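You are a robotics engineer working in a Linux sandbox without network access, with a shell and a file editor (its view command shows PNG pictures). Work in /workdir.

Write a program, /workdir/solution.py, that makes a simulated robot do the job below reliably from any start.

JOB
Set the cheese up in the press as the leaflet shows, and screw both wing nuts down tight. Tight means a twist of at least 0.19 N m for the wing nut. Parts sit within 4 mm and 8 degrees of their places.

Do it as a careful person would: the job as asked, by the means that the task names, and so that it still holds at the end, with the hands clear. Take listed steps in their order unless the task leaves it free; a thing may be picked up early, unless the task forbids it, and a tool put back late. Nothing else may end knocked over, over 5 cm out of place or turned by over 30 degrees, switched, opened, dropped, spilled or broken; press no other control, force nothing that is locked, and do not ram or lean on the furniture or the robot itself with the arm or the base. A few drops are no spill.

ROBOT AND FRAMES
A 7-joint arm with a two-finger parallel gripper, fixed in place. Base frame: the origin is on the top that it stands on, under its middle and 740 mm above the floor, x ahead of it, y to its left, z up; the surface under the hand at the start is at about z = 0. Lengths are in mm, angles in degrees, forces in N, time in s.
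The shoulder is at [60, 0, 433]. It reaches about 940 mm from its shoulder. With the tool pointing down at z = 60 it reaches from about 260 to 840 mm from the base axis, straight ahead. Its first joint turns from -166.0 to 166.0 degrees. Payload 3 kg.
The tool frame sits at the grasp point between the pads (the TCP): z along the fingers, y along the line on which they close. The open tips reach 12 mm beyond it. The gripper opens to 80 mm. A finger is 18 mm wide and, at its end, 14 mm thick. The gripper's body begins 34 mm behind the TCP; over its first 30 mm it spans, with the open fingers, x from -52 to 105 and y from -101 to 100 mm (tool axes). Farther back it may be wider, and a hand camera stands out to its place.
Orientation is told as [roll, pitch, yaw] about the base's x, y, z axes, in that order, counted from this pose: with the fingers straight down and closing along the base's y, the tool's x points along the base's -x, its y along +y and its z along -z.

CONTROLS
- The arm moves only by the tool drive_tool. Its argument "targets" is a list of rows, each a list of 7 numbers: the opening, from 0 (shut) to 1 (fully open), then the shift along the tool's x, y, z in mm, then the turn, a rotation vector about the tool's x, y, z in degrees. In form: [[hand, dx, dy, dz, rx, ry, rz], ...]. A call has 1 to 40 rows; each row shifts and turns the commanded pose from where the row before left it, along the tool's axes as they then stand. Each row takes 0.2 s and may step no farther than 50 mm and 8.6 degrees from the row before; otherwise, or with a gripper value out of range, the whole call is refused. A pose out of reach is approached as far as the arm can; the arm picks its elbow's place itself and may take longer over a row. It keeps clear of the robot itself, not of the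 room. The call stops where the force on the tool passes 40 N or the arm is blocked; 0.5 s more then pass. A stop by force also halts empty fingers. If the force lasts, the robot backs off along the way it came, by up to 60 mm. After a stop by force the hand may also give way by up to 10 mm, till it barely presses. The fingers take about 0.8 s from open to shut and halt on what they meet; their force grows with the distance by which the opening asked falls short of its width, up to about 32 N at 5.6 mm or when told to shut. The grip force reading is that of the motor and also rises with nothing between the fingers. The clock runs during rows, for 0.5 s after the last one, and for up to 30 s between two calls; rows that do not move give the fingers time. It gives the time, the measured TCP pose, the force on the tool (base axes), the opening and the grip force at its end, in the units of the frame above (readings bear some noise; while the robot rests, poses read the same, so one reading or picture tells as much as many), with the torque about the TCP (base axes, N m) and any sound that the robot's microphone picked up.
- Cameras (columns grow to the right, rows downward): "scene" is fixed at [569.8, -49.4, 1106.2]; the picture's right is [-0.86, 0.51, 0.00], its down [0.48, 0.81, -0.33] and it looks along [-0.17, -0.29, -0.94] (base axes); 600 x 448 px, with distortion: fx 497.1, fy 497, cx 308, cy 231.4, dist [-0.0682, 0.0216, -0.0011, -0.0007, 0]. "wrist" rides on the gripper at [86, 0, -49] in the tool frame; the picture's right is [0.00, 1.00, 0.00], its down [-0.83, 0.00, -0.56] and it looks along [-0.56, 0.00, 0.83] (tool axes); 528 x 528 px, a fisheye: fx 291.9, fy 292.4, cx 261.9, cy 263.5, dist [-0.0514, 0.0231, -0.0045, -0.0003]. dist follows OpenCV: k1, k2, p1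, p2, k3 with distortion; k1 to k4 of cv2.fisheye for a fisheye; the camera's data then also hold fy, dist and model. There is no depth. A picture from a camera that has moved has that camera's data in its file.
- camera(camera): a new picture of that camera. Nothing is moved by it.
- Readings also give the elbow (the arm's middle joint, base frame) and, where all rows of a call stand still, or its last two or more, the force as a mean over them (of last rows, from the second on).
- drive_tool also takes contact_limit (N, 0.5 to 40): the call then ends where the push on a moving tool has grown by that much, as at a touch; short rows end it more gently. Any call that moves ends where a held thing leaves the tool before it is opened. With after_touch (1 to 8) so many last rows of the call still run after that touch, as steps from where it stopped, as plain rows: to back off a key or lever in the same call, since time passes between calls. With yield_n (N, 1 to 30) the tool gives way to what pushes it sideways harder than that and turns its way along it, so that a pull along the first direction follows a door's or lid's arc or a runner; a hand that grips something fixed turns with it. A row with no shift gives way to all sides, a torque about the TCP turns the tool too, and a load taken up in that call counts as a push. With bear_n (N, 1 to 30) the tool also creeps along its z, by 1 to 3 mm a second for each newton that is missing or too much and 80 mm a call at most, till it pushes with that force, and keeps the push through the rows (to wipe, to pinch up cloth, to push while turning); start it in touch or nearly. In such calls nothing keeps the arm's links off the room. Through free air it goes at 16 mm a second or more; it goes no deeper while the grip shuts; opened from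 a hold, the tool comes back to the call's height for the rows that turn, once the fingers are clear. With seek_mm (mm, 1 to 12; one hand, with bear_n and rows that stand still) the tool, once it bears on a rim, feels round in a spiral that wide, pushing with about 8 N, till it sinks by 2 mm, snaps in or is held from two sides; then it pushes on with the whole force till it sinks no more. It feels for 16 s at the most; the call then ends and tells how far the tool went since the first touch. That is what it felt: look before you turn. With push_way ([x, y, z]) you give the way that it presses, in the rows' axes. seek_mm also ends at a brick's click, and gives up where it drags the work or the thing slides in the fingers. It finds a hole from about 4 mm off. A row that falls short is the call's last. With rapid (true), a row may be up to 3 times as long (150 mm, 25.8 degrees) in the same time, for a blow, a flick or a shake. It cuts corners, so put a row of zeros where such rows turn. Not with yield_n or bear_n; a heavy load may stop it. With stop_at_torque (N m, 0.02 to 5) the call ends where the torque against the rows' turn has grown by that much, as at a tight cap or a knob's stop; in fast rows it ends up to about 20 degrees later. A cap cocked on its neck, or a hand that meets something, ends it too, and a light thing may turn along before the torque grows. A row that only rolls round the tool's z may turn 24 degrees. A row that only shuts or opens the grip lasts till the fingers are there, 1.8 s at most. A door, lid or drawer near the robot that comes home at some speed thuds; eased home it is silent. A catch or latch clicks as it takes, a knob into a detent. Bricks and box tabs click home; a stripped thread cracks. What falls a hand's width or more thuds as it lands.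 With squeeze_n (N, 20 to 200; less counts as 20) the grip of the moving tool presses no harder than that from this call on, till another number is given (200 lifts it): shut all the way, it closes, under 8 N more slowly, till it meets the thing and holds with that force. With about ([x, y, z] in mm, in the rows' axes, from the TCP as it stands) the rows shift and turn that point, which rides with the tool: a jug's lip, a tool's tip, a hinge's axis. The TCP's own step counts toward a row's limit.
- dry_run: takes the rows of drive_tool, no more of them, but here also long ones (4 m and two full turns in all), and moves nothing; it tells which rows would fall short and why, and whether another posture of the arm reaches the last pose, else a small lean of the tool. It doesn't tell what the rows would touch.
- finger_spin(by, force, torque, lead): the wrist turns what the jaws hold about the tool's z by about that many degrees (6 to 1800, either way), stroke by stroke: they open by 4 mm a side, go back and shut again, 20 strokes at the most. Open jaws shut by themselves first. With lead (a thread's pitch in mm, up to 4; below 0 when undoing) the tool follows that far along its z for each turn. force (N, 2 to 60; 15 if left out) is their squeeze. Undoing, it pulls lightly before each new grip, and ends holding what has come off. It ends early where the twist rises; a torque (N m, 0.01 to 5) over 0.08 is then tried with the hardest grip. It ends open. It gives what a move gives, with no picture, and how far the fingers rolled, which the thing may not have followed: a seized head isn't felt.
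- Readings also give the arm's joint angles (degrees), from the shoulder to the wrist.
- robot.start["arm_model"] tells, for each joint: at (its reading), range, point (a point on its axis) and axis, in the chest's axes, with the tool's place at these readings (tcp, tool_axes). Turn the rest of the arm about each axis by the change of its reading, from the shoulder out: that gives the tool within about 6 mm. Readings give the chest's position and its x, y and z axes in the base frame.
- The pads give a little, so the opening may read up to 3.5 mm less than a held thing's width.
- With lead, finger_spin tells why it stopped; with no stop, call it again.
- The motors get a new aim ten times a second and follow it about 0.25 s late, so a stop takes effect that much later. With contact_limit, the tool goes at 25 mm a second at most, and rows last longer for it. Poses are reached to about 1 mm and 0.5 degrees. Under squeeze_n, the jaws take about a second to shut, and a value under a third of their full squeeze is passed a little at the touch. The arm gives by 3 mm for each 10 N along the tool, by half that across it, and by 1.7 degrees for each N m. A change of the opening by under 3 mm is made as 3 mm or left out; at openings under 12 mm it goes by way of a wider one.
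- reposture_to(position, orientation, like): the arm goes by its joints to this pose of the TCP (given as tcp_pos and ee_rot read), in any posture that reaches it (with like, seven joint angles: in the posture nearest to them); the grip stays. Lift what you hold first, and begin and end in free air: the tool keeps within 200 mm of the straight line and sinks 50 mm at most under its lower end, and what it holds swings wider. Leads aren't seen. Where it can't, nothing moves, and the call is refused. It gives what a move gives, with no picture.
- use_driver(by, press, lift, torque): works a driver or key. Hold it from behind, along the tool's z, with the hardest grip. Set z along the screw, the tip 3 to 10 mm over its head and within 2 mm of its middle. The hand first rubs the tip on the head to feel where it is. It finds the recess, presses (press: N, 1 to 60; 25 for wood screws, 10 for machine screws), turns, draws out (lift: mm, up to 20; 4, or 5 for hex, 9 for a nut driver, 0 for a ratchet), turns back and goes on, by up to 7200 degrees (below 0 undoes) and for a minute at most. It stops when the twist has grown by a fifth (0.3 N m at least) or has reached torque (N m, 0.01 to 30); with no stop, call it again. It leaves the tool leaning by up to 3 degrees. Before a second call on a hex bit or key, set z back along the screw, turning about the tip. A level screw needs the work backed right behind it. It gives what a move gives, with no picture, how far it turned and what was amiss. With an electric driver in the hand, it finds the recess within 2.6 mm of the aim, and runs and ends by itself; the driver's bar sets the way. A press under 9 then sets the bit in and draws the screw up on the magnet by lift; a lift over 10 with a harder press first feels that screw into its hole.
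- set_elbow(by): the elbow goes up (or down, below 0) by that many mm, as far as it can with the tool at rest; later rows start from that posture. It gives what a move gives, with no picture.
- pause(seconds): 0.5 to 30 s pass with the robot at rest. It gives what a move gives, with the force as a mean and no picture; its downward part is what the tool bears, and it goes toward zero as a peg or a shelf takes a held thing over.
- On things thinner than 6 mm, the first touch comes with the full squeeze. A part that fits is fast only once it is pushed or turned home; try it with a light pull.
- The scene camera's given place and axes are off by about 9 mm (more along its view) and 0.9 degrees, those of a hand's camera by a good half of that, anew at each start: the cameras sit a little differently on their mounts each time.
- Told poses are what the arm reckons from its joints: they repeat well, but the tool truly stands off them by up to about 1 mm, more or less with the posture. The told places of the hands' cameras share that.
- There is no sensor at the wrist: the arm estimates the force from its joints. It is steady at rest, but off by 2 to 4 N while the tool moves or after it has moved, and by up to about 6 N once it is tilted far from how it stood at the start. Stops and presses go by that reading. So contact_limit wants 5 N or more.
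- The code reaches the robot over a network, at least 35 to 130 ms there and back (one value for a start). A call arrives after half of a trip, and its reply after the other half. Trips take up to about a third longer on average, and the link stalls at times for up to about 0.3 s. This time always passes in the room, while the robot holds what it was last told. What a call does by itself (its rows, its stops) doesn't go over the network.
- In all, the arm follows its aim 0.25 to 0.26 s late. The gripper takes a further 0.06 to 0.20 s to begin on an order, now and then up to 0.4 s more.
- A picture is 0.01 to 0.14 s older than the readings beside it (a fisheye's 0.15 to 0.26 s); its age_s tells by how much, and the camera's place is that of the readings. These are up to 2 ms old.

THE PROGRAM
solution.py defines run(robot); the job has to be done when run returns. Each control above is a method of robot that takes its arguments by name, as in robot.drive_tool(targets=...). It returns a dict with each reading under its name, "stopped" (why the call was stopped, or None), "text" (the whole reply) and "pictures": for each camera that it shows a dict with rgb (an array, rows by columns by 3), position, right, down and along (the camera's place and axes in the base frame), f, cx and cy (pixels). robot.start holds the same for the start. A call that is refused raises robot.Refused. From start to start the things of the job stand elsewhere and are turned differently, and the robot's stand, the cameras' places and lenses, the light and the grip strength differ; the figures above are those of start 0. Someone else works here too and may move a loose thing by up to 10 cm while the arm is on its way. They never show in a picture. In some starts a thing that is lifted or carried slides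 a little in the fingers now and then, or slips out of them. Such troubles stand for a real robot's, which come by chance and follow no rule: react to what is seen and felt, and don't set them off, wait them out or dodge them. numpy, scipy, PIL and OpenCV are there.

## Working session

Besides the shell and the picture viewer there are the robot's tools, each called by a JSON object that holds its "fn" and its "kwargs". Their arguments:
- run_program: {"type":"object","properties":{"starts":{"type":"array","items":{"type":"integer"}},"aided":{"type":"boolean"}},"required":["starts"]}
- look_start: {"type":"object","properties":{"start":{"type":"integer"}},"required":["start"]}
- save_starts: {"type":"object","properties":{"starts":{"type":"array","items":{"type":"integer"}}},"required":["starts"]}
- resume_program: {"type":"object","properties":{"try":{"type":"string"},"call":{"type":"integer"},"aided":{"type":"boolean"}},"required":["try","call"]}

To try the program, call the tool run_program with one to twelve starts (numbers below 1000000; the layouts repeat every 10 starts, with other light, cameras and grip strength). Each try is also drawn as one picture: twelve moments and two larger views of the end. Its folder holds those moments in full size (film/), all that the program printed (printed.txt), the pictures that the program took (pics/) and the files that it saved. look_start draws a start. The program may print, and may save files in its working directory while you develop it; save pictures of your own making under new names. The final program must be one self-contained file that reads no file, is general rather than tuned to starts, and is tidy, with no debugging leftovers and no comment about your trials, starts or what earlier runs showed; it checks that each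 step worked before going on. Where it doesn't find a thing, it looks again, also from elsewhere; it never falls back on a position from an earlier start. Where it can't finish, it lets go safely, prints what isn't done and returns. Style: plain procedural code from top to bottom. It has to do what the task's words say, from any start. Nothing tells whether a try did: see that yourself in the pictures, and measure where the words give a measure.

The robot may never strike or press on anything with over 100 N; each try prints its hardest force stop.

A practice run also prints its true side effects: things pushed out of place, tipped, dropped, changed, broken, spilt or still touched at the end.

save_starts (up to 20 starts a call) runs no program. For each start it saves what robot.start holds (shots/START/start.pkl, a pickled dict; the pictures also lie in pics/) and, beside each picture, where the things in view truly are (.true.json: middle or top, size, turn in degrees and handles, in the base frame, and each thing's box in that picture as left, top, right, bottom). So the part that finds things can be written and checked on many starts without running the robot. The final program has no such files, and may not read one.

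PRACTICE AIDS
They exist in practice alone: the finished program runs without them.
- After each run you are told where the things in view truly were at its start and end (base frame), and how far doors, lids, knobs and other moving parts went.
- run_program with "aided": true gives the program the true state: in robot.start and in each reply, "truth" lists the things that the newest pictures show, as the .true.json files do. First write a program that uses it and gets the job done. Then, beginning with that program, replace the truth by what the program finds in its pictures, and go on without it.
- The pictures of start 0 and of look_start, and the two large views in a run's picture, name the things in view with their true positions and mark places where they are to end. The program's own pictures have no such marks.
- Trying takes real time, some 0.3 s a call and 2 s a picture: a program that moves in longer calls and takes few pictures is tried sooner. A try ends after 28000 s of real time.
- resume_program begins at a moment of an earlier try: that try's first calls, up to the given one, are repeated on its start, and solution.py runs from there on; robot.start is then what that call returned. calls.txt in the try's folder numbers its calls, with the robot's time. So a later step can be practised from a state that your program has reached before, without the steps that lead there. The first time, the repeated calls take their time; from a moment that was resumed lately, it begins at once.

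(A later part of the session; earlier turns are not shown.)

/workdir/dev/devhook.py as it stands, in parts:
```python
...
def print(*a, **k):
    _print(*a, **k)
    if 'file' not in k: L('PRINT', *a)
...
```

View /workdir/v/a.png

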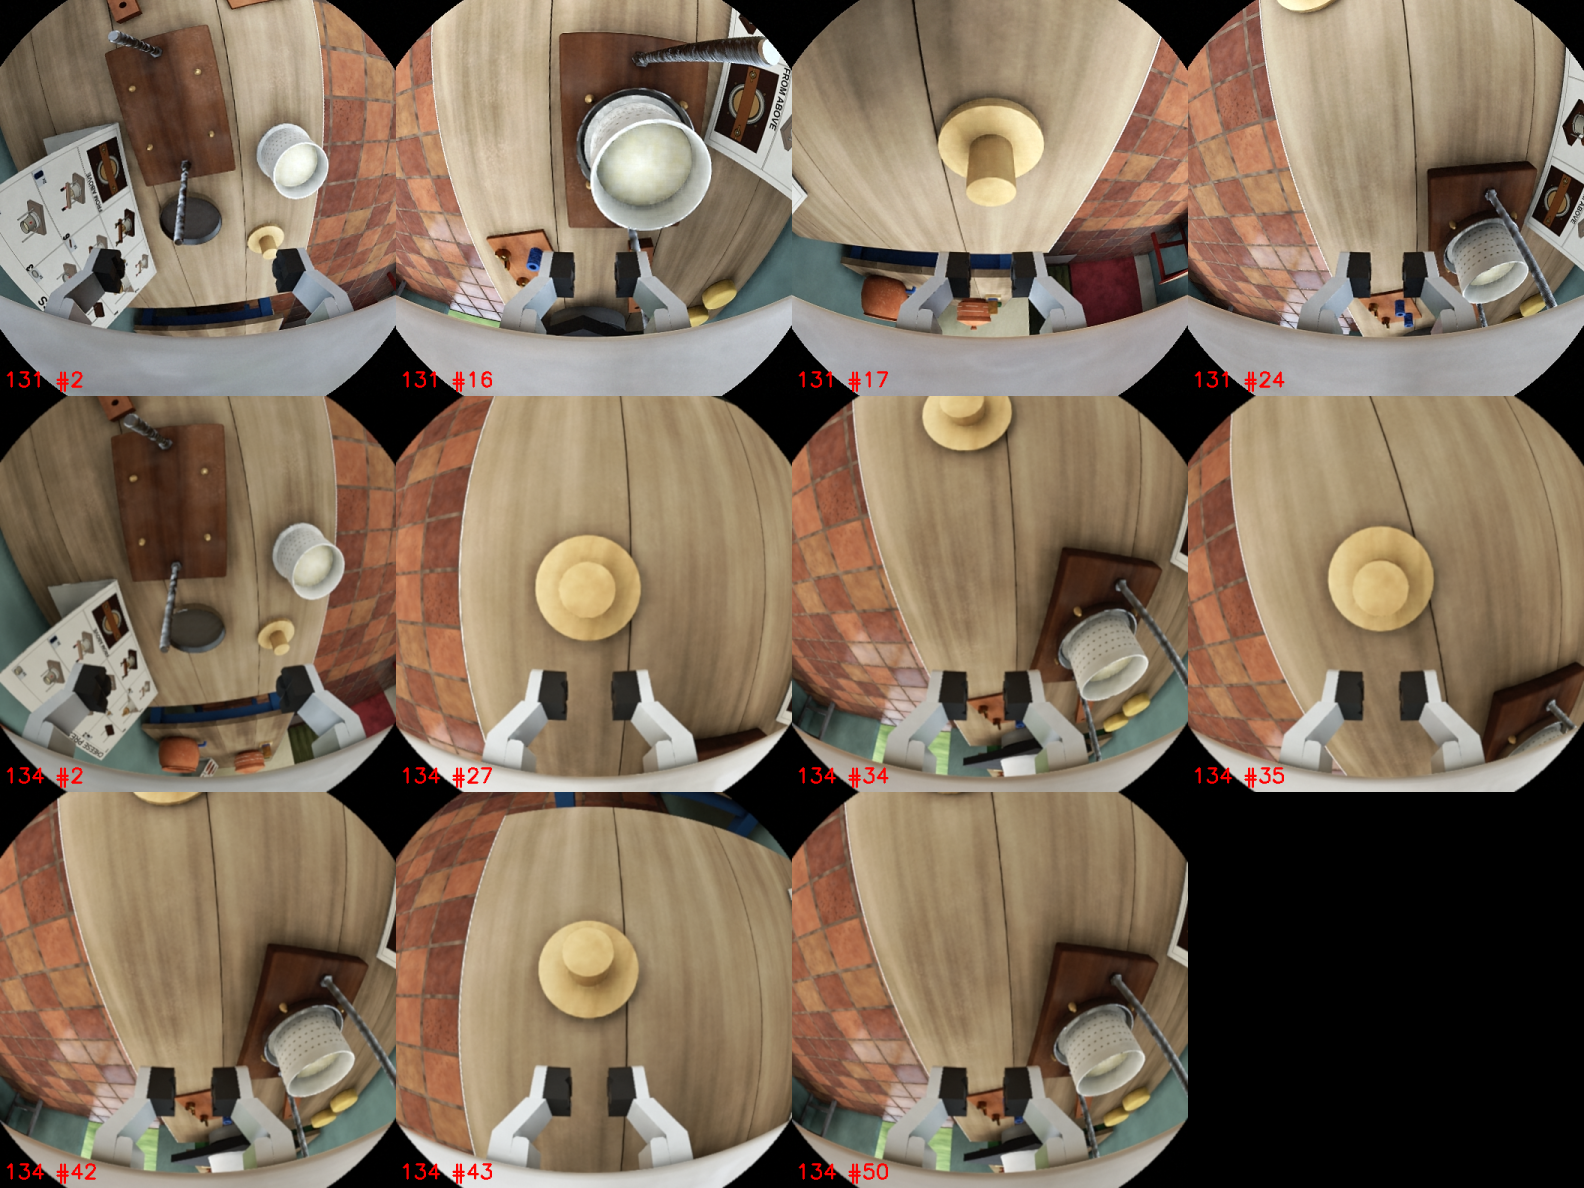

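```bash
cd /workdir; md5sum solution.py dev/solution_run045.py; wc -l solution.py; ls; cat dev/p5_parts.py
```

```text
b040ad56fe8a3429409395388c26daa3  solution.py
b040ad56fe8a3429409395388c26daa3  dev/solution_run045.py
1724 solution.py
__pycache__
dev
pics
runs
shots
solution.py
start0
v
# ---------------------------------------------------------------- picking up

# How high above its foot a part is gripped, and how wide it is there.
GRIPS = {"pan": (17, 3.6), "mould": (76, 4.6), "follower": (48, 37.2), "bar": (19, 41.8),
         "spring": (26, 23.5), "nut": (16, 20.4)}
RIMS = {"pan": 67.2, "mould": 51.0}
# For far parts the hand leans, and stays back and low so that only the ends of the pads grip: (lean, back, low).
FAR_GRASPS = [(15, 0, 0), (23, 0, 0), (31, 0, 0), (35, 4, 0), (42, 6, 0), (50, 6, 0),
              (42, 11, 4), (42, 16, 8), (42, 20, 11), (42, 23, 13.5)]
WING_SPAN = 51.0
FINGER_ROOM = 23.0


def lies_flat(kind, frame):
    return kind in ("spring", "nut") and tilt_of(frame) > 55


def grasps(kind, frame):
    """The hand poses that suit a part, and its width there.

    They are in line with its axis; on a part that lies flat they lean toward its top, to stand it up.
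    A bar that stands on its narrow side is taken by its wide faces, to be rolled over.
    """
    height, width = GRIPS[kind]
    if lies_flat(kind, frame):
        centre = carry(frame, (0, 0, 19))
        centre[2] = max(centre[2], bottom_of(kind, frame) + 17)
        hands = [hand_pose(centre, heading(frame[:3, 2]) + turn, lean) for turn in (0, 180) for lean in (27, -45)]
        if kind == "nut":
            return [hand for hand in hands if hand[:3, 2] @ frame[:3, 2] < 0.1], WING_SPAN
        return hands, width
    if kind == "bar" and tilt_of(frame) > 55:
        frame, height, width = frame @ pose(middle_of(kind), roll=-np.copysign(90, frame[2, 1])), 15, 24
    if kind in RIMS:
        hands = [hand_pose((0, 0, height) + RIMS[kind] * unit(yaw + side), yaw)
                 for yaw in range(0, 360, 15) for side in (-90, 90)]
    elif kind in ROUND:
        hands = [hand_pose((0, 0, height), yaw) for yaw in range(0, 360, 15)]
    else:
        hands = [hand_pose((0, 0, height) - (38 if kind == "bar" else 0) * unit(yaw), yaw) for yaw in (0, 180)]
    return [frame @ hand for hand in hands], width


def awkward_grasps(kind, frame):
    """Lists of hand poses, the better first, each with a width, that only serve to set a part aside."""
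    hands, width = grasps(kind, frame)
    yield hands, width
    if kind == "bar":
        yield [hand @ pose((back, 0, 0)) for hand in hands for back in (-108, 32, 67)], width
    elif kind in ("spring", "nut"):
        centre = carry(frame, middle_of(kind))
        centre[2] = max(centre[2], bottom_of(kind, frame) + 17)
        widths = {yaw: np.ptp(carry(frame, hull_points(kind)) @ unit(yaw + 90)) for yaw in range(0, 180, 15)}
        for leans, yaw in itertools.product(((0,), (-25, 25), (-45, 45), (-55, 55)), sorted(widths, key=widths.get)):
            yield [hand_pose(centre, yaw + turn, lean) for turn in (0, 180) for lean in leans], widths[yaw] - 8
    else:
        for lean, short, low in FAR_GRASPS:
            yield [hand @ pose(pitch=side * lean) @ pose((-side * low, 0, -short))
                   for hand in hands for side in (-1, 1)], width


def is_barred(hand):
    """Whether the fingers have twice met something on their way to this pose."""
    return sum(distance_between(hand, other) < 7 and angle_between(hand, other) < 12 for other in state["barred"]) > 1


def roomiest(hands, opening, ignore, top=90, may_fold=False):
    """The hand pose that leaves most room on its way in, with the joint angles at the top of that way."""
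    options = []
    for hand, folded in itertools.product(hands, (False, True)):
        if is_barred(hand) or (folded and not (may_fold and from_shoulder(hand[:3, 3])[0] < 380)):
            continue
        joints, cost = posture_for(hand, folded), 0.0
        for back in (0, top / 2, top):
            joints = None if joints is None else joints_for(hand @ pose((0, 0, -back)), joints, STRAIGHT)
            room = np.zeros(1) if joints is None else room_for(joints, opening, ignore)
            if room.min() < 2:
                break
            cost += np.exp(-room / 8).sum() + 0.3 * np.exp(-abs(state["arm"]["range"].T - joints) / 8).sum()
        else:
            options.append((cost + abs(joints - state["joints"]).max() / 400, hand, joints))
    return min(options, key=lambda option: option[0])[1:] if options else None


def easy_grasp(name, frame, spare=0.0):
    """A grasp that suits a part and lifts it freely without folding the arm: pose, joints and width, or None."""
    kind = kind_of(name)
    hands, width = grasps(kind, frame)
    under_stand = distance_to("stand", carry(raised(frame, 70), hull_points(kind))).min() < 15 + spare
    choice = None if under_stand else roomiest(hands, width + FINGER_ROOM + spare, [name])
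    return choice and (*choice, width)


def awkward_grasp(name, frame):
    for hands, width in awkward_grasps(kind_of(name), frame):
        choice = roomiest(hands, width + FINGER_ROOM, [name], may_fold=True)
        if choice:
            return (*choice, width)
    state["barred"].clear()
    raise Trouble(f"the {kind_of(name)} cannot be reached")


def sits_in_hand(view):
    """Measure how the part lies in the hand; False if it is not seen there as it should be."""
    name, offset = state["grip"]
    frame = guess = view["tool"] @ offset
    spread = (3, 2, 4, 4, 5, 0) if name in RIMS else (4, 1, 4, 0, 6, 1)
    for _ in range(3):
        last = frame
        frame, share = fit_near(name, last, [view], spread, view["tool"], trust=0.09)
        if distance_between(last, frame) < 2.5 and angle_between(last, frame) < 3:
            break
    if kind_of(name) == "nut" and angle_between(guess, frame) < 7:
        slid = shifted(guess, (frame - guess)[:3, 3])
        frame, share = fit_near(name, slid, [view], (2, 1, 2, 0, 0, 1), view["tool"])
    if share < 0.4:
        return False
    state["grip"] = (name, inverse(view["tool"]) @ frame)
    return True


def grip(name):
    """Grip a part after a last look from close by. False if it can only be set aside in that grip."""
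    kind = kind_of(name)
    for _ in range(5):
        if name not in world:
            search_for(name)
        was = world[name]
        easy = easy_grasp(name, was)
        hand, joints, width = easy or awkward_grasp(name, was)
        travel(joints)
        if is_still_there(name):
            break
    else:
        raise Trouble(f"the {kind} does not stay where it is seen")
    hand = world[name] @ inverse(was) @ hand
    set_opening(width + FINGER_ROOM)
    move(hand @ pose((0, 0, -50)))
    if feel_to(hand, 5) and distance_between(state["tool"], hand) > 5:
        state["barred"].append(hand)
        raise Trouble(f"the fingers met something above the {kind}")
    set_opening(0)
    offset = inverse(state["tool"]) @ world.pop(name)
    if kind == "spring" and offset[2, 2] > 0:
        offset = offset @ pose(2 * middle_of(kind), roll=180)
    good = bool(easy) and tilt_of(was) < UPRIGHT
    state["grip"] = (name, spun(kind, offset, heading(offset[1]) - 90))
    state["width"] = width if good else max(state["gap"], 4)
    if not holds() or (good and not sits_in_hand(look())):
        release()
        raise Trouble(f"the fingers did not close well on the {kind}")
    return good


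def release():
    name, offset = state["grip"]
    world[name], state["grip"] = state["tool"] @ offset, None
    set_opening(state["gap"] + 16)


def upright(frame):
    """A pose at the origin, tipped upright by the shortest way."""
    frame = nudge(np.r_[0, 0, 0, tilt_of(frame) * unit(heading(frame[:3, 2]) - 90)]) @ frame
    return shifted(frame, -frame[:3, 3])


def landing_hand():
    """The hand's pose with its load on the table at the origin.

    The load is as nearly upright as the hand's bulk allows; if it would fall over then, the hand is upright.
    """
    name, offset = state["grip"]
    plumb = upright(state["tool"] @ DOWN) @ DOWN
    for hand in poses_between(upright(state["tool"] @ offset) @ inverse(offset), plumb, 3):
        load = hand @ offset
        hand = shifted(hand, (*-load[:2, 3], -bottom_of(kind_of(name), load)))
        rights_itself = tilt_of(load) < (54 if name == "bar" else 46)
        if rights_itself and (carry(hand, HAND_BALLS[:, :3])[:, 2] - HAND_BALLS[:, 3]).min() > 3:
            break
    return hand


def way_aside():
    """Hand poses that take the held part, low and straight, to a near free spot where it is easy to grip."""
    name, offset = state["grip"]
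    kind, here, landing = kind_of(name), state["tool"] @ offset, landing_hand()
    body, flat = np.vstack([hull_points(kind) * scale for scale in (1, 0.6, 0.2)]), lies_flat(kind, landing @ offset)
    lowest = max(18, 55 - bottom_of(kind, here) if kind in ("spring", "nut") else 0)
    lifts = [raised(state["tool"], lowest + more) for more in (0, 30, 60, 100)] + [state["tool"] @ pose((0, 0, -70))]
    lifts = [up for up in lifts if tightness_of([up]) < 1]
    steps, best, least = range(-330, 331, 30), None, np.inf
    options = itertools.product(steps, steps, (0, 35, -35, 90, -90))
    for effort, x, y, turn in sorted((np.hypot(x, y) + 3 * abs(turn), x, y, turn) for x, y, turn in options):
        spot = here[:3, 3] * (1, 1, 0) + (x, y, 0)
        distance, bearing = from_shoulder(spot)
        hand = pose(spot, turn) @ landing
        there = hand @ offset if flat else pose(spot, heading((hand @ offset)[:3, 0]))
        if not (290 < distance < 790 and on_table(spot, 10) and room_at(carry(there, body)).min() > 13):
            continue
        is_handy = functools.cache(lambda: all(easy_grasp(name, shifted(there, out * unit(bearing)), spare=8)
                                               for out in (-10, 10)))
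        for up in lifts:
            way = [up, raised(hand, bottom_of(kind, up @ offset)), hand, raised(hand, 90)]
            cost = effort + distance_between(state["tool"], up) + 2 * flat * max(0, 420 - distance)
            if cost < least:
                cost += 600 * tightness_of(way, min(0.8, (least - cost) / 600))
            if cost < least and is_handy():
                best, least = way[:3], cost
    if best is None:
        raise Trouble(f"there is no free spot for the {kind}")
    return best


def set_down(depth):
    """Lower what is held until it stands, let go and draw the hand up."""
    name = state["grip"][0]
    feel_to(raised(state["tool"], -depth), 3)
    release()
    foot = world[name][:3, 3]
    if tilt_of(world[name]) < 46:
        world[name] = pose((*foot[:2], ground_at(foot)), heading(world[name][:3, 0]))
    else:
        forget(name)
    if name == "bar":  # it may still lean on a finger
        move(state["tool"] @ pose((0, 0, -25)), 3)
    move(raised(state["tool"], 90), 15)


def set_aside():
    """Stand the held part on the table, to grip it anew. If it is still tipped, let it settle on its foot unpressed."""
    up, over, down = way_aside()
    tipped = 25 < tilt_of(down @ state["grip"][1]) < 55
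    move(up, 6)
    move(over, 15)
    set_down(distance_between(over, down) + (-3 if tipped else 10))


def pick_up(name):
    """Grip a part well and lift it clear of what is round it."""
    for _ in range(4):
        if grip(name):
            foot = held_height()
            top = max(110 if name == "bar" else 85, SEATS[kind_of(name)][1] + 12 if foot > 20 else 0)
            move(raised(state["tool"], 15), 5)
            return move(raised(state["tool"], max(0, top - foot - 15)), 20)
        set_aside()
    raise Trouble(f"the {kind_of(name)} cannot be gripped well")


# ---------------------------------------------------------------- putting in place

# From where, in tool axes and counted from the way in, the camera may see the rod's tip beside the part.
LOOKOUTS = {"bar": [(-45, 0, -16), (-10, 65, -16), (-10, -65, -16)],
            "spring": [(-65, 0, -10), (-30, 35, -12), (-30, -35, -12)],
            "nut": [(-65, 0, -12), (-30, 35, -12), (-30, -35, -12)]}
# The parts that no rod holds in the middle.
LOOSE = ("pan", "mould", "follower")


def rod_of(name):
    """The tip, in the press's frame, of the rod that a part is aimed at."""
    return np.array([ROD_X if name.endswith("1") else -ROD_X, 0, ROD_TOP])


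def place_of(name, press, z=0.0, turn=0.0):
    """A part's pose at height z over its place in the press, turned against the press by turn."""
    return press @ pose(rod_of(name) * (kind_of(name) in ("spring", "nut"), 0, 0) + (0, 0, z), turn)


def hand_for(place, z):
    return raised(place, z) @ inverse(state["grip"][1])


def held_height():
    return (state["tool"] @ state["grip"][1])[2, 3]


def sight_way_in(name, place, joints):
    """Measure, from close above its place, how the part lies in the hand and where the press or its rod stands."""
    kind, tips = kind_of(name), []
    for count, offset in enumerate(LOOKOUTS.get(kind, [(0, 0, -12)])):
        lookout = hand_for(place, SEATS[kind][1]) @ pose(offset)
        if not count:
            travel(joints_for(raised(lookout, 15), joints))
        move(lookout)
        view = look()
        if not sits_in_hand(view) or (kind == "nut" and tilt_of(state["tool"] @ state["grip"][1]) > 4):
            raise Trouble(f"the {kind} has turned in the fingers")
        if kind in LOOKOUTS:
            tips.append(fit_near("press", world["press"], [view], (3, 3, 0, 0, 0, 0), near=rod_of(name), trust=0.1))
            if tips[-1][1] > 0.58:
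                break
    press, share = max(tips, key=lambda tip: tip[1], default=(None, 0))
    if share > 0.42:
        return press
    check_press(view)
    return world["press"]


def aim(name):
    """Bring the held part exactly above its way in. Returns the pose on the table right under it."""
    kind, press = kind_of(name), world["press"]
    seat, entry = SEATS[kind]
    if kind == "nut":
        turns = [from_shoulder(place_of(name, press)[:3, 3])[1] + 165 - heading(press[:3, 0])]
    else:
        turns = [0] if kind == "bar" else range(0, 360, 15)
    hands = [hand_for(place_of(name, press, turn=turn), seat) for turn in turns]
    choice = roomiest(hands, GRIPS[kind][1] + 16, [], entry - seat + 30)
    if not choice:
        raise Trouble(f"the hand has no room to put the {kind} in")
    turn = next(turn for turn, hand in zip(turns, hands) if hand is choice[0])
    press = sight_way_in(name, place_of(name, press, turn=turn), choice[1])
    place = place_of(name, press, turn=turn)
    if kind == "pan":  # hung by its rim, it comes to stand a little toward the hand
        place[:2, 3] -= 0.018 * (hand_for(place, 0) - place)[:2, 3]
    elif kind in ("mould", "follower"):
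        place[:2, 3] = (place[:2, 3] + world["pan" if kind == "mould" else "mould"][:2, 3]) / 2
    move(hand_for(place, entry + 8))
    move_exactly(hand_for(place, entry))
    return place


def lead_in(name, place):
    """Lower the aimed part to its seat and let it go. Returns where the hand let go."""
    kind = kind_of(name)
    seat = SEATS[kind][0]
    if kind in ("bar", "spring") and feel_to(hand_for(place, ROD_TOP - 8), 1.0):
        raise Trouble(f"the {kind} missed its rod")
    feel_to(hand_for(place, seat + 0.5 if kind == "spring" else seat - 4), 3.0)
    if held_height() > seat + (30 if kind in ("bar", "spring") else 8):
        raise Trouble(f"the {kind} stopped short of its place")
    release()
    hand = state["tool"]
    move(raised(hand, 110 if kind == "bar" else 100), 20)
    return hand


def accept(name, frame, press):
    """Whether a part that is seen at frame sits in its place. If so, that is noted."""
    kind = kind_of(name)
    place = place_of(name, press, SEATS[kind][0])
    off = frame[:3, 3] - place[:3, 3]
    if np.linalg.norm(off[:2]) > 7 or abs(off[2]) > 11 or tilt_of(frame) > UPRIGHT:
        return False
    level = frame[2, 3] if kind == "nut" else place[2, 3]
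    world[name] = world["press"] @ inverse(press) @ pose((*frame[:2, 3], level), heading(frame[:3, 0]))
    return True


def check_seat(name):
    """Look whether a part that has been let go sits in its place."""
    kind = kind_of(name)
    view = look()
    press = check_press(view)
    guess = pose(place_of(name, press, SEATS[kind][0])[:3, 3], heading(world[name][:3, 0]))
    spread = (5, 5, 1, 0, 0, 0) if kind in LOOSE else (3, 3, 5, 0, 0, 0) if kind == "spring" else (5, 5, 3, 2, 2, 1)
    frame, share = fit_near(name, guess, [view], spread)
    if share < SURE[kind] or not accept(name, frame, press):
        raise Trouble(f"the {kind} is not seen in its place")


def take_again(hand, held):
    """Go back to where the hand let a part go, grip it as it was held and lift it a little."""
    if feel_to(hand, 5) and distance_between(state["tool"], hand) > 5:
        raise Trouble(f"the fingers met something above the {held[0]}")
    move_exactly(hand, 2)
    set_opening(0)
    del world[held[0]]
    state["grip"] = held
    move(raised(hand, 6), 2)


def set_in(name, place):
    """Set the aimed part in. If a loose one comes to stand off its middle, take it again and shift it."""
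    held, aimed = state["grip"], place
    for allowed in (1.8, 2.2, 2.8):
        hand = lead_in(name, aimed)
        check_seat(name)
        off = (world[name] - place)[:3, 3] * (1, 1, 0)
        if name not in LOOSE or np.linalg.norm(off) < allowed:
            return
        take_again(hand, held)
        aimed = shifted(aimed, -off)
        move_exactly(hand_for(aimed, SEATS[name][0] + 6), 2)
    raise Trouble(f"the {name} does not come to its middle")


def back_off():
    """Open the fingers if they have lost their hold, and draw the hand up."""
    note(state["robot"].pause(seconds=0.5))
    if state["grip"] and not holds():
        release()
    rise = SEATS[kind_of(state["grip"][0])][1] + 12 - held_height() if state["grip"] else 60
    if state["grip"] and ground_at(state["tool"][:3, 3]) < DECK:
        rise = 0
    drive(rows_to(raised(state["tool"], np.clip(rise, 0, 90)), 10), contact_limit=20)


def is_centred(name, views):
    place = place_of(name, world["press"], SEATS[name][0])[:3, 3]
    return recognise(name, views, place, 30) and np.linalg.norm(world[name][:3, 3] - place) < 3


def recover(name):
    """After a mishap: empty the hand, look the press over and find the part. True if it has fallen into its place."""
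    back_off()
    if state["grip"]:
        set_aside()
    else:
        forget(name)
    views = locate_press()
    if name not in world:
        search_for(name)
        if name not in LOOSE and accept(name, world[name], world["press"]):
            return True
    if name == "follower" and name not in riders_of("press") and not is_centred("mould", views):
        put_in("mould")
    return False


def put_in(name):
    """Fetch a part and put it in its place; after a mishap, try again."""
    for attempt in range(12):
        try:
            if attempt and recover(name):
                return
            pick_up(name)
            place = aim(name)
            return start_thread(name, place) if kind_of(name) == "nut" else set_in(name, place)
        except Trouble as trouble:
            print(f"Mishap: {trouble}.")
    raise Trouble(f"the {kind_of(name)} could not be put in its place")
```

```bash
cd /workdir; ls runs | tail -14; ls runs/045_start131; sed -n 85,105p runs/045_start131/calls.txt | cut -c1-420; cat runs/045_start131/printed.txt; echo; sed -n 145,158p runs/045_start134/calls.txt | cut -c1-420; cat runs/045_start134/printed.txt
```

```text
043_start122
044_start122
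045_start130
045_start131
045_start132
045_start133
045_start134
045_start135
045_start136
045_start137
045_start138
045_start139
045_start140
045_start141
calls.txt
film
film.png
pics
printed.txt
solution.py
85 137.2 s drive_tool
86 138.2 s drive_tool
87 140.2 s drive_tool
88 141.3 s pause
89 141.4 s camera
90 144.9 s reposture_to
91 147.2 s reposture_to
92 149.5 s reposture_to
93 150.6 s pause
94 150.8 s camera
95 152.2 s drive_tool
96 153.3 s drive_tool
97 156.1 s drive_tool
98 157.5 s drive_tool
99 158.6 s drive_tool
100 159.7 s pause
101 162.7 s drive_tool
102 164.3 s reposture_to
103 165.8 s reposture_to
104 167.3 s reposture_to
105 168.4 s pause
Mishap: the fingers did not close well on the follower.
Mishap: the follower cannot be reached.
Mishap: the follower cannot be reached.
Mishap: the follower cannot be reached.
Mishap: the follower cannot be reached.
Mishap: the follower cannot be reached.
Mishap: the follower cannot be reached.
Mishap: the follower cannot be reached.
Mishap: the follower cannot be reached.
Mishap: the follower cannot be reached.
Mishap: the follower cannot be reached.
Mishap: the follower cannot be reached.
Stopped: the follower could not be put in its place. Not done: the follower on the curd; the bar over the rods; the first spring on its rod; the second spring on its rod; the first wing nut on its rod; the second wing nut on its rod; one wing nut tight; the other wing nut tight.

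145 218.1 s reposture_to
146 219.5 s reposture_to
147 220.7 s reposture_to
148 221.9 s reposture_to
149 223.0 s pause
150 223.0 s camera
151 224.6 s drive_tool
152 225.8 s drive_tool
153 228.3 s drive_tool
154 230.1 s drive_tool
155 232.9 s drive_tool
156 234.4 s drive_tool
157 235.4 s pause
158 236.4 s drive_tool
Mishap: the pan slipped out of the fingers.
Mishap: the follower slipped out of the fingers.
Mishap: the fingers did not close well on the follower.
Mishap: the fingers did not close well on the follower.
Mishap: the follower cannot be reached.
Mishap: the follower cannot be reached.
Mishap: the follower cannot be reached.
Mishap: the follower cannot be reached.
Mishap: the follower cannot be reached.
Mishap: the follower cannot be reached.
Mishap: the follower cannot be reached.
Mishap: the follower cannot be reached.
Mishap: the follower cannot be reached.
Stopped: the follower could not be put in its place. Not done: the follower on the curd; the bar over the rods; the first spring on its rod; the second spring on its rod; the first wing nut on its rod; the second wing nut on its rod; one wing nut tight; the other wing nut tight.
```

```bash
cd /workdir/dev; wc -l p[0-9]_*.py; cat p4_*.py
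```

```text
  194 p0_head.py
  298 p1_arm.py
  265 p2_see.py
  186 p3_find.py
  178 p4_track.py
  435 p5_parts.py
  126 p6_nuts.py
   42 p7_run.py
 1724 total
# ---------------------------------------------------------------- keeping track

def settle(name, frame):
    """Note an upright thing's new pose; what stands on it has gone along."""
    if name in world:
        frame = spun(kind_of(name), frame, heading(world[name][:3, 0]) - heading(frame[:3, 0]))
        for rider in riders_of(name):
            world[rider] = frame @ inverse(world[name]) @ world[rider]
    world[name] = frame


def recognise(name, views, around, radius):
    frame = find(name, views, around, radius)
    if frame is not None:
        settle(name, frame)
    return frame is not None


def forget(name):
    if name in world:
        state["lost"][name] = world.pop(name)[:3, 3]


def ground_at(place):
    """The height of what a thing at this place would stand on."""
    for name, top in (("board", BOARD_TOP), ("press", DECK)):
        if name in world and distance_to(name, carry(inverse(world[name]), np.r_[place[:2], 5])) < 0:
            return top
    return 0.0


def on_table(place, margin):
    """Whether a place lies among the things on the table, or at most margin outside them."""
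    return cv2.pointPolygonTest(state["table"], tuple(place[:2]), True) > -margin


def look_round(place):
    """Pictures of a place from three sides, each from the lowest spot above it that has room for the arm."""
    distance, bearing = from_shoulder(place)
    views = []
    for turn in (0, 85, 170):
        goals = (posture_for(hand_pose(polar(np.clip(distance, 315, 680), bearing, z), bearing + turn))
                 for z in (210, 250, 290, 330, 380))
        travel(next((q for q in goals if q is not None and clearance(q) > 20), None))
        views.append(look())
    return views


def circle_press():
    """Four pictures from above the press that together show the whole work place."""
    middle = pose(world["press"][:3, 3], from_shoulder(world["press"][:3, 3])[1])
    views = []
    for yaw, place in ((0, (20, 40, 320)), (-85, (40, 0, 300)), (90, (-40, 20, 290)), (170, (-70, -20, 290))):
        travel(posture_for(middle @ hand_pose(place, yaw)))
        views.append(look())
    return views


def rise_to(height):
    move(raised(state["tool"], max(0, height - state["tool"][2, 3])))


def calibrate_camera(views):
    """Fit the press's pose and the wrist camera's true place together, from several guesses. True if they fit well."""
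    fits = []
    for x, y in ((0, 0), (-7, 0), (7, 0), (0, -7), (0, 7)):
        frame, state["mount"] = world["press"], pose((x, y, 0))
        for _ in range(2):
            frame, share = fit("press", frame, views, reaches=WIDE, calibrate=True)
        fits.append((share, frame, state["mount"]))
    share, world["press"], state["mount"] = max(fits, key=lambda entry: entry[0])
    return share > 0.6


def find_press():
    """Find the press, and by it the wrist camera's true place. Returns the pictures taken round it."""
    hints = [find("press", [view_of(state["robot"].start, camera)], polar(400, 0, 0), 700, **UNCALIBRATED)
             for camera in ("wrist", "scene")]
    rise_to(320)
    places = [hint[:3, 3] for hint in hints if hint is not None] + [polar(450, way, 0) for way in (-20, 30, -60)]
    for place in places:
        distance, bearing = from_shoulder(place)
        travel(posture_for(hand_pose(polar(np.clip(distance, 400, 550), bearing, 340), bearing)))
        frame = find("press", [look()], place, 400, **UNCALIBRATED)
        if frame is not None:
            world["press"] = spun("press", frame, wrap(from_shoulder(frame[:3, 3])[1] - heading(frame[:3, 0])))
            views = circle_press()
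            if calibrate_camera(views):
                return views
            del world["press"]
            state["mount"] = np.eye(4)
    raise Trouble("the press was not found")


def search_board():
    """Look for the peg board and for the springs and nuts on it."""
    press = world["press"][:3, 3]
    bearing = from_shoulder(press)[1]
    places = [world["board"][:3, 3]] if "board" in world else []
    for place in places + [polar(300, bearing + aside, 0) for aside in (40, -40)]:
        views = look_round(place)
        if recognise("board", views, place, 250):
            for name in ("spring 1", "spring 2", "nut 1", "nut 2"):
                recognise(name, views, raised(world["board"], BOARD_TOP)[:3, 3], 90)
            return


def survey():
    """Find the press, the parts and the things to keep clear of."""
    views = find_press()
    for name in ("mould", "follower", "pan", "bar", "board", "leaflet"):
        recognise(name, views, world["press"][:3, 3], 600)
    if "leaflet" not in world:
        recognise("leaflet", [look("scene")], world["press"][:3, 3], 600)
    if "bar" in world:
        for name in ("cheese 1", "cheese 2"):
            recognise(name, views, world["bar"][:3, 3], 400)
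    search_board()
    state["table"] = cv2.convexHull(np.float32([frame[:2, 3] for frame in world.values()]))


def search_for(name):
    """Look for a part where it was last seen, and then all over the table."""
    kind = kind_of(name)
    last = state["lost"].get(name, world.get("board" if kind in ("spring", "nut") else "press", world["press"])[:3, 3])
    bearing = from_shoulder(world["press"][:3, 3])[1]
    places = [polar(distance, bearing + np.degrees(aside / distance), 0)
              for distance in (280, 500, 720) for aside in (-250, 0, 250)]
    for place in [last] + sorted(places, key=lambda other: np.linalg.norm(other - last)):
        views = look_round(place)
        if "board" in world and np.linalg.norm(place - world["board"][:3, 3]) < 200:
            recognise("board", views, world["board"][:3, 3], 140)
        frame = find_fallen(name, views, place, 180)
        if frame is not None:
            foot = frame[:3, 3]
            level = ground_at(foot) if foot[2] < ground_at(foot) + 5 else foot[2]
            world[name] = pose((*foot[:2], level), heading(frame[:3, 0])) if tilt_of(frame) < UPRIGHT else frame
            return
    raise Trouble(f"the {kind} was not found")


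def is_still_there(name):
    """Look at a part from close by and note its pose. A part that has been moved is forgotten."""
    views, was = [look()], world[name]
    if tilt_of(was) > UPRIGHT or not recognise(name, views, was[:3, 3], 140):
        world[name], share = fit_near(name, was, views, (3, 3, 0, 0, 0, 2), pose(was[:3, 3]))
        if share < 0.75 * SURE[kind_of(name)]:
            forget(name)
            return False
    if distance_between(world[name], was) > 7 or angle_between(world[name], was) > 10:
        forget(name)
    return name in world


def press_shift(frame):
    """How far its rods stand from their noted places, with the press at this pose."""
    return np.linalg.norm((frame - world["press"]) * (ROD_X, 0, 0, 1))


def check_press(view):
    """The press's pose as this picture shows it; it has to be where it was noted."""
    frame, share = fit("press", world["press"], [view], (3, 3, 0, 0, 0, 1))
    if share < 0.27 or (share > 0.6 and press_shift(frame) > 5):
        raise Trouble("the press is not seen where it stood")
    return frame if press_shift(frame) < 5 else world["press"]


def locate_press():
    """Look at the press from all round, and note its pose if it has been moved. Returns the pictures."""
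    views, was = circle_press(), world["press"]
    frame = find("press", views, was[:3, 3], 160)
    if frame is None:
        raise Trouble("the press is not seen")
    if press_shift(spun("press", frame, heading(was[:3, 0]) - heading(frame[:3, 0]))) > 1.5:
        settle("press", frame)
    return views
```

```bash
cd /workdir; cat dev/p1_arm.py; cat > solution.py <<'EOF'
import numpy as np
def run(robot):
    s = robot.start
    print(s.get("text"))
    r = robot.camera(camera="wrist")
    for t in r.get("truth", []):
        print(t)
    r = robot.camera(camera="scene")
    for t in r.get("truth", []):
        if "follow" in str(t): print(t)
    r = robot.drive_tool(targets=[[0,0,0,0,0,0,0]])
    print(r["text"])
    r = robot.camera(camera="wrist")
    for t in r.get("truth", []):
        if "follow" in str(t): print(t)
    r = robot.camera(camera="scene")
EOF
```

```text
# ---------------------------------------------------------------- the arm

# Balls (x, y, z, radius) that fill the hand, its camera and the last link, in tool axes.
HAND_BALLS = np.array(
    [(0, y, -55, 22) for y in range(-81, 82, 18)]
    + [(0, y, -80, 30) for y in range(-75, 76, 25)]
    + [(-38, 0, -58, 18), (-38, 0, -84, 18), (92, 0, -62, 21), (58, 0, -77, 12), (0, -75, -138, 28)]
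    + [(0, 0, z, 47) for z in (-140, -180, -220, -255)], float)
# Balls of the wrist and forearm: (back along the forearm, along joint 6's axis, radius).
ARM_BALLS = np.array([(0, 0, 50), (0, 55, 52), (0, 80, 52), (60, 80, 44), (120, 85, 42), (180, 55, 50),
                      (240, 10, 58), (310, 0, 60)], float)
BULK = len(HAND_BALLS) + len(ARM_BALLS)
LIMIT_MARGIN = np.array([5, 5, 5, 1.5, 5, 2, 6])
LONGEST_LEG = np.array([25, 25, 25, 25, 25, 25, 90])
# How unwilling each joint is to turn: in a posture of our choice, and as the arm itself goes along a straight way.
CHOSEN = np.array([0.002, 0.002, 0.02, 0.002, 0.02, 0.002, 0.002])
STRAIGHT = np.full(7, 0.01)


def arm_at(joints):
    """A point and the axis of every joint, and the tool's pose."""
    model = state["arm"]
    turn, shift = np.eye(3), state["chest"]
    points, axes = [], []
    for axis, point, angle in zip(model["axis"], model["point"], np.radians(joints - model["at"])):
        points.append(turn @ point + shift)
        axes.append(turn @ axis)
        step = cv2.Rodrigues(axis * angle)[0]
        shift = shift + turn @ (point - step @ point)
        turn = turn @ step
    tool = np.eye(4)
    tool[:3, :3] = turn @ model["tool_axes"].T
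    tool[:3, 3] = turn @ model["tcp"] + shift
    return np.array(points), np.array(axes), tool


def joint_limits():
    """Limits a little inside the true ones, which also keep the elbow up, bent and near the arm's plane."""
    low, high = state["arm"]["range"].T + [LIMIT_MARGIN, -LIMIT_MARGIN]
    low[1:4], high[2] = (-55, -65, 36), 65
    return low, high


def joints_for(target, seed, stiffness=CHOSEN):
    """Joint angles near seed that put the tool at target, or None."""
    low, high = joint_limits()
    joints = np.clip(seed, low, high)
    for _ in range(40):
        points, axes, tool = arm_at(joints)
        twist = cv2.Rodrigues(target[:3, :3] @ tool[:3, :3].T)[0].ravel()
        error = np.r_[target[:3, 3] - tool[:3, 3], 200 * twist]
        jacobian = np.radians(np.r_[np.cross(axes, tool[:3, 3] - points).T, 200 * axes.T])
        push = jacobian.T @ error + stiffness ** 2 * (seed - joints)
        normal = jacobian.T @ jacobian + np.diag(stiffness ** 2 + 1e-5 * error @ error)
        step = np.linalg.solve(normal, push)
        free = ~(((joints <= low) & (step < 0)) | ((joints >= high) & (step > 0)))
        step[:] = 0
        step[free] = np.linalg.solve(normal[np.ix_(free, free)], push[free])
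        joints = np.clip(joints + step * min(1, 20 / (abs(step).max() + 1e-9)), low, high)
        if abs(step).max() < 0.02:
            break
    return joints if np.linalg.norm(error) < 0.5 else None


def from_shoulder(xyz):
    """Level distance and bearing of a point from the shoulder."""
    offset = np.asarray(xyz)[:2] - state["arm"]["point"][0][:2]
    return np.linalg.norm(offset), heading(offset)


def polar(distance, bearing, z):
    return np.r_[state["arm"]["point"][0][:2], z] + distance * unit(bearing)


def posture_for(target, folded=False):
    """Joint angles for a pose, elbow up. Folded, the hand hangs inside the wrist: for near things."""
    distance, bearing = from_shoulder(target[:3, 3])
    roll = bearing - heading(target[:3, 1]) + 90
    if folded:
        seed = [bearing + 5, 25, 10, 155, 150, -5, roll - 150]
    else:
        seed = [bearing, 25, 0, np.interp(distance, [300, 800], [160, 70]), 0, 25, roll]
    seed[6] = wrap(seed[6] + 45) - 45
    return joints_for(target, np.array(seed, float))


def room_at(points, ignore=()):
    """How far each point is from the nearest known thing."""
    return np.min([distance_to(kind_of(name), carry(inverse(frame), points))
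                   for name, frame in world.items() if name not in ignore], axis=0)


def room_for(joints, opening, ignore=(), grip=None, floor=-5.0):
    """The distances of the arm's bulk, its fingers and what they hold from the things around and from a floor."""
    points, axes, tool = arm_at(joints)
    fingers = [(0, side * (opening / 2 + out), z, 9)
               for side in (-1, 1) for out, z in ((6, 3), (9, -12), (16, -26))]
    balls = np.r_[HAND_BALLS, fingers]
    centres = np.r_[points[5] - ARM_BALLS[:, :1] * axes[4] + ARM_BALLS[:, 1:2] * axes[5], carry(tool, balls[:, :3])]
    radii = np.r_[ARM_BALLS[:, 2], balls[:, 3]]
    if grip:
        load = carry(tool @ grip[1], hull_points(kind_of(grip[0])))
        centres, radii = np.r_[centres, load], np.r_[radii, np.zeros(len(load))]
    return np.minimum(room_at(centres, ignore), centres[:, 2] - floor) - radii


def clearance(joints):
    return room_for(joints, state["gap"], grip=state["grip"], floor=CLUTTER).min()


def swing_is_clear(a, b, margin):
    return all(clearance(joints) >= margin for joints in np.linspace(a, b, int(abs(b - a).max() / 2.5) + 2))


def tightness_of(way, most=0.8):
    """How tight it gets, from 0 (ample room) to most, when the hand carries its load straight from pose to pose.

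    The farther the arm has gone, the less sure its posture is, and the more room it wants. Joints at their
    limits and a twisted arm count as tight, too. A way that is tighter than most gives inf.
    """
    joints, tightness = state["joints"], 0.0
    for a, b in zip([state["tool"]] + way, way):
        for hand in poses_between(a, b, 20)[1:]:
            joints = joints_for(hand, joints, STRAIGHT)
            if joints is None:
                return np.inf
            room = room_for(joints, state["gap"] + 16, grip=state["grip"], floor=-np.inf)
            ample = np.where(np.arange(len(room)) < BULK, 30.0, 12.0)
            wanted = np.minimum(ample, 0.3 * distance_between(state["tool"], hand))
            tightness = max(tightness, ((wanted - room) / ample).max(), 0.6 * (joints == joint_limits()).any(),
                            min(0.6, abs(joints - state["joints"])[[2, 4]].max() / 50 - 0.55))
            if tightness > most:
                return np.inf
    return tightness


def stops_near(joints):
    """Postures above and beside a given one, from which the way may be clear."""
    tool = arm_at(joints)[2]
    distance, bearing = from_shoulder(tool[:3, 3])
    z = tool[2, 3]
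    if abs(joints[4]) > 60:
        unfolded = [joints_for(hand_pose(polar(reach, bearing, height), bearing - joints[6]),
                               np.array([bearing, 0, 0, 160, 0, 30, joints[6]]))
                    for reach, height in ((max(distance, 312), 200), (312, 280), (312, 345))]
        return [np.clip(stop + (swivel, 0, 0, 0, 0, 0, roll), *joint_limits())
                for stop in [joints] + unfolded if stop is not None
                for swivel, roll in ((0, 0), (0, 60), (0, -60), (30, 0), (-30, 0))]
    reach = np.clip(distance, 312, 760)
    places = [(reach, 0, height) for height in (z + 50, z + 110, 345) if z < height <= 345]
    places.append((np.clip(distance, 340, 700), 0, 430))
    if state["grip"] and z < 250:
        places += [(reach, side * np.degrees(170 / reach), z + up) for side in (-1, 1) for up in (0, 70)]
    stops = []
    for reach, aside, height in places:
        above = pose(yaw=aside) @ tool
        above[:3, 3] = polar(reach, bearing + aside, height)
        stops.append(joints_for(above, joints + [aside, 0, 0, 0, 0, 0, 0]))
    return [stop for stop in stops if stop is not None]


def shortest_route(stops, margin):
    """The cheapest chain of clear swings from the first of these postures to the second, or None."""
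    at_ends = min(margin, clearance(stops[0]) - 1.5, clearance(stops[1]) - 1.5)
    stops = np.array(stops[:2] + [joints for joints in stops[2:] if clearance(joints) > margin])
    heights = np.array([arm_at(joints)[2][2, 3] for joints in stops])
    cost = abs(stops[:, None] - stops).max(2) + 25 + heights * (0.2 if state["grip"] else 0)
    is_clear = functools.cache(lambda a, b: swing_is_clear(stops[a], stops[b], at_ends if min(a, b) < 2 else margin))
    while True:
        before = shortest_path(cost, indices=0, return_predecessors=True)[1]
        if before[1] < 0:
            return None
        route = [1]
        while route[0]:
            route.insert(0, before[route[0]])
        blocked_leg = next((leg for leg in zip(route, route[1:]) if not is_clear(*leg)), None)
        if not blocked_leg:
            return list(stops[route[1:]])
        cost[blocked_leg] = np.inf


def route_to(goal):
    """Postures to swing through, ending with goal, that keep clear of everything known."""
    ends = [state["joints"], goal]
    stops = stops_near(ends[0]) + stops_near(goal)
    scatter = state["dice"].normal(0, (15, 12, 10, 8, 20, 15, 35), (60, 1, 7))
    others = list(np.clip(ends + scatter, *joint_limits()).reshape(-1, 7))
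    for via, margin in ((stops, 20), (stops, 10), (stops + others[:40], 10), (stops + others, 6)):
        route = shortest_route(ends + via, margin)
        if route:
            return route
    raise Trouble("no clear way for the arm")


# ---------------------------------------------------------------- moving

def note(reply):
    roll, pitch, yaw = reply["ee_rot"]
    state.update(tool=pose(reply["tcp_pos"], yaw, pitch, roll) @ DOWN, gap=reply["finger_gap"],
                 joints=np.array(reply["joint angles"], float))
    return reply


def holds():
    return 0.4 * state["width"] < state["gap"] < 1.15 * state["width"] + 2


def drive(rows, **options):
    """Run rows of (shift, turn) with the present opening. Returns why it stopped, or None."""
    rows = [[state["opening"] / 80] + [float(v) for v in row] for row in rows]
    for first in range(0, len(rows), 40):
        stopped = note(state["robot"].drive_tool(targets=rows[first:first + 40], **options))["stopped"]
        if state["grip"] and not holds():
            raise Trouble(f"the {kind_of(state['grip'][0])} slipped out of the fingers")
        if stopped:
            return stopped
    return None


STILL = [0.0] * 6


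def rows_to(target, step):
    poses = poses_between(state["tool"], target, step)
    return [np.r_[(inverse(a) @ b)[:3, 3], turn_between(a, b)] for a, b in zip(poses, poses[1:])]


def move(target, step=25.0):
    """Go straight to a pose through free air."""
    stopped = drive(rows_to(target, step))
    if stopped or distance_between(state["tool"], target) > 6:
        raise Trouble(f"the hand did not get to its place ({stopped})")


def move_exactly(target, step=25.0):
    move(target, step)
    for _ in range(3):
        if distance_between(state["tool"], target) < 0.3 and angle_between(state["tool"], target) < 0.2:
            break
        drive(rows_to(target, step) + [STILL])


def feel_to(target, step=2.0):
    """Go slowly toward a pose; True if something was touched on the way. An early touch is felt twice."""
    touch = np.full(3, np.inf)
    for _ in range(4):
        if not drive(rows_to(target, step), contact_limit=7.0):
            return False
        here = state["tool"][:3, 3]
        if np.linalg.norm(here - target[:3, 3]) < 8 or np.linalg.norm(here - touch) < 2.5:
            break
        touch = here
    return True


def set_opening(width):
    state["opening"] = float(np.clip(width, 0, 80))
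    drive([STILL])


def swing(goal):
    """Go by the joints, in legs so short that the arm keeps to the planned way."""
    legs = int((abs(goal - state["joints"]) / LONGEST_LEG).max()) + 1
    for joints in np.linspace(state["joints"], goal, legs + 1)[1:]:
        tool = arm_at(joints)[2]
        angles = Rotation.from_matrix((tool @ DOWN)[:3, :3]).as_euler("xyz", degrees=True)
        reply = state["robot"].reposture_to(position=tool[:3, 3].tolist(), orientation=angles.tolist(),
                                            like=joints.tolist())
        if note(reply)["stopped"]:
            raise Trouble(f"the arm was stopped on its way ({reply['stopped']})")


def travel(goal):
    """Take the arm to the joint angles goal, round everything in the way. If it refuses, set out from higher up."""
    if goal is None:
        raise Trouble("a place is out of reach")
    for _ in range(4):
        with contextlib.suppress(state["robot"].Refused):
            for joints in route_to(goal):
                swing(joints)
            return
        higher = raised(state["tool"], 60)
        if tightness_of([higher]) < 1:
            move(higher)
    raise Trouble("the arm cannot swing to its place")


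def begin(robot):
    world.clear()
    world["stand"] = pose()
    state.clear()
    state.update(robot=robot, opening=80.0, grip=None, mount=np.eye(4), lost={}, barred=[],
                 arm={key: np.array(value, float) for key, value in robot.start["arm_model"].items()},
                 chest=np.array(robot.start["chest position"], float), dice=np.random.default_rng(0))
    state["arm"]["axis"] /= np.linalg.norm(state["arm"]["axis"], axis=1)[:, None]
    note(robot.start)
```

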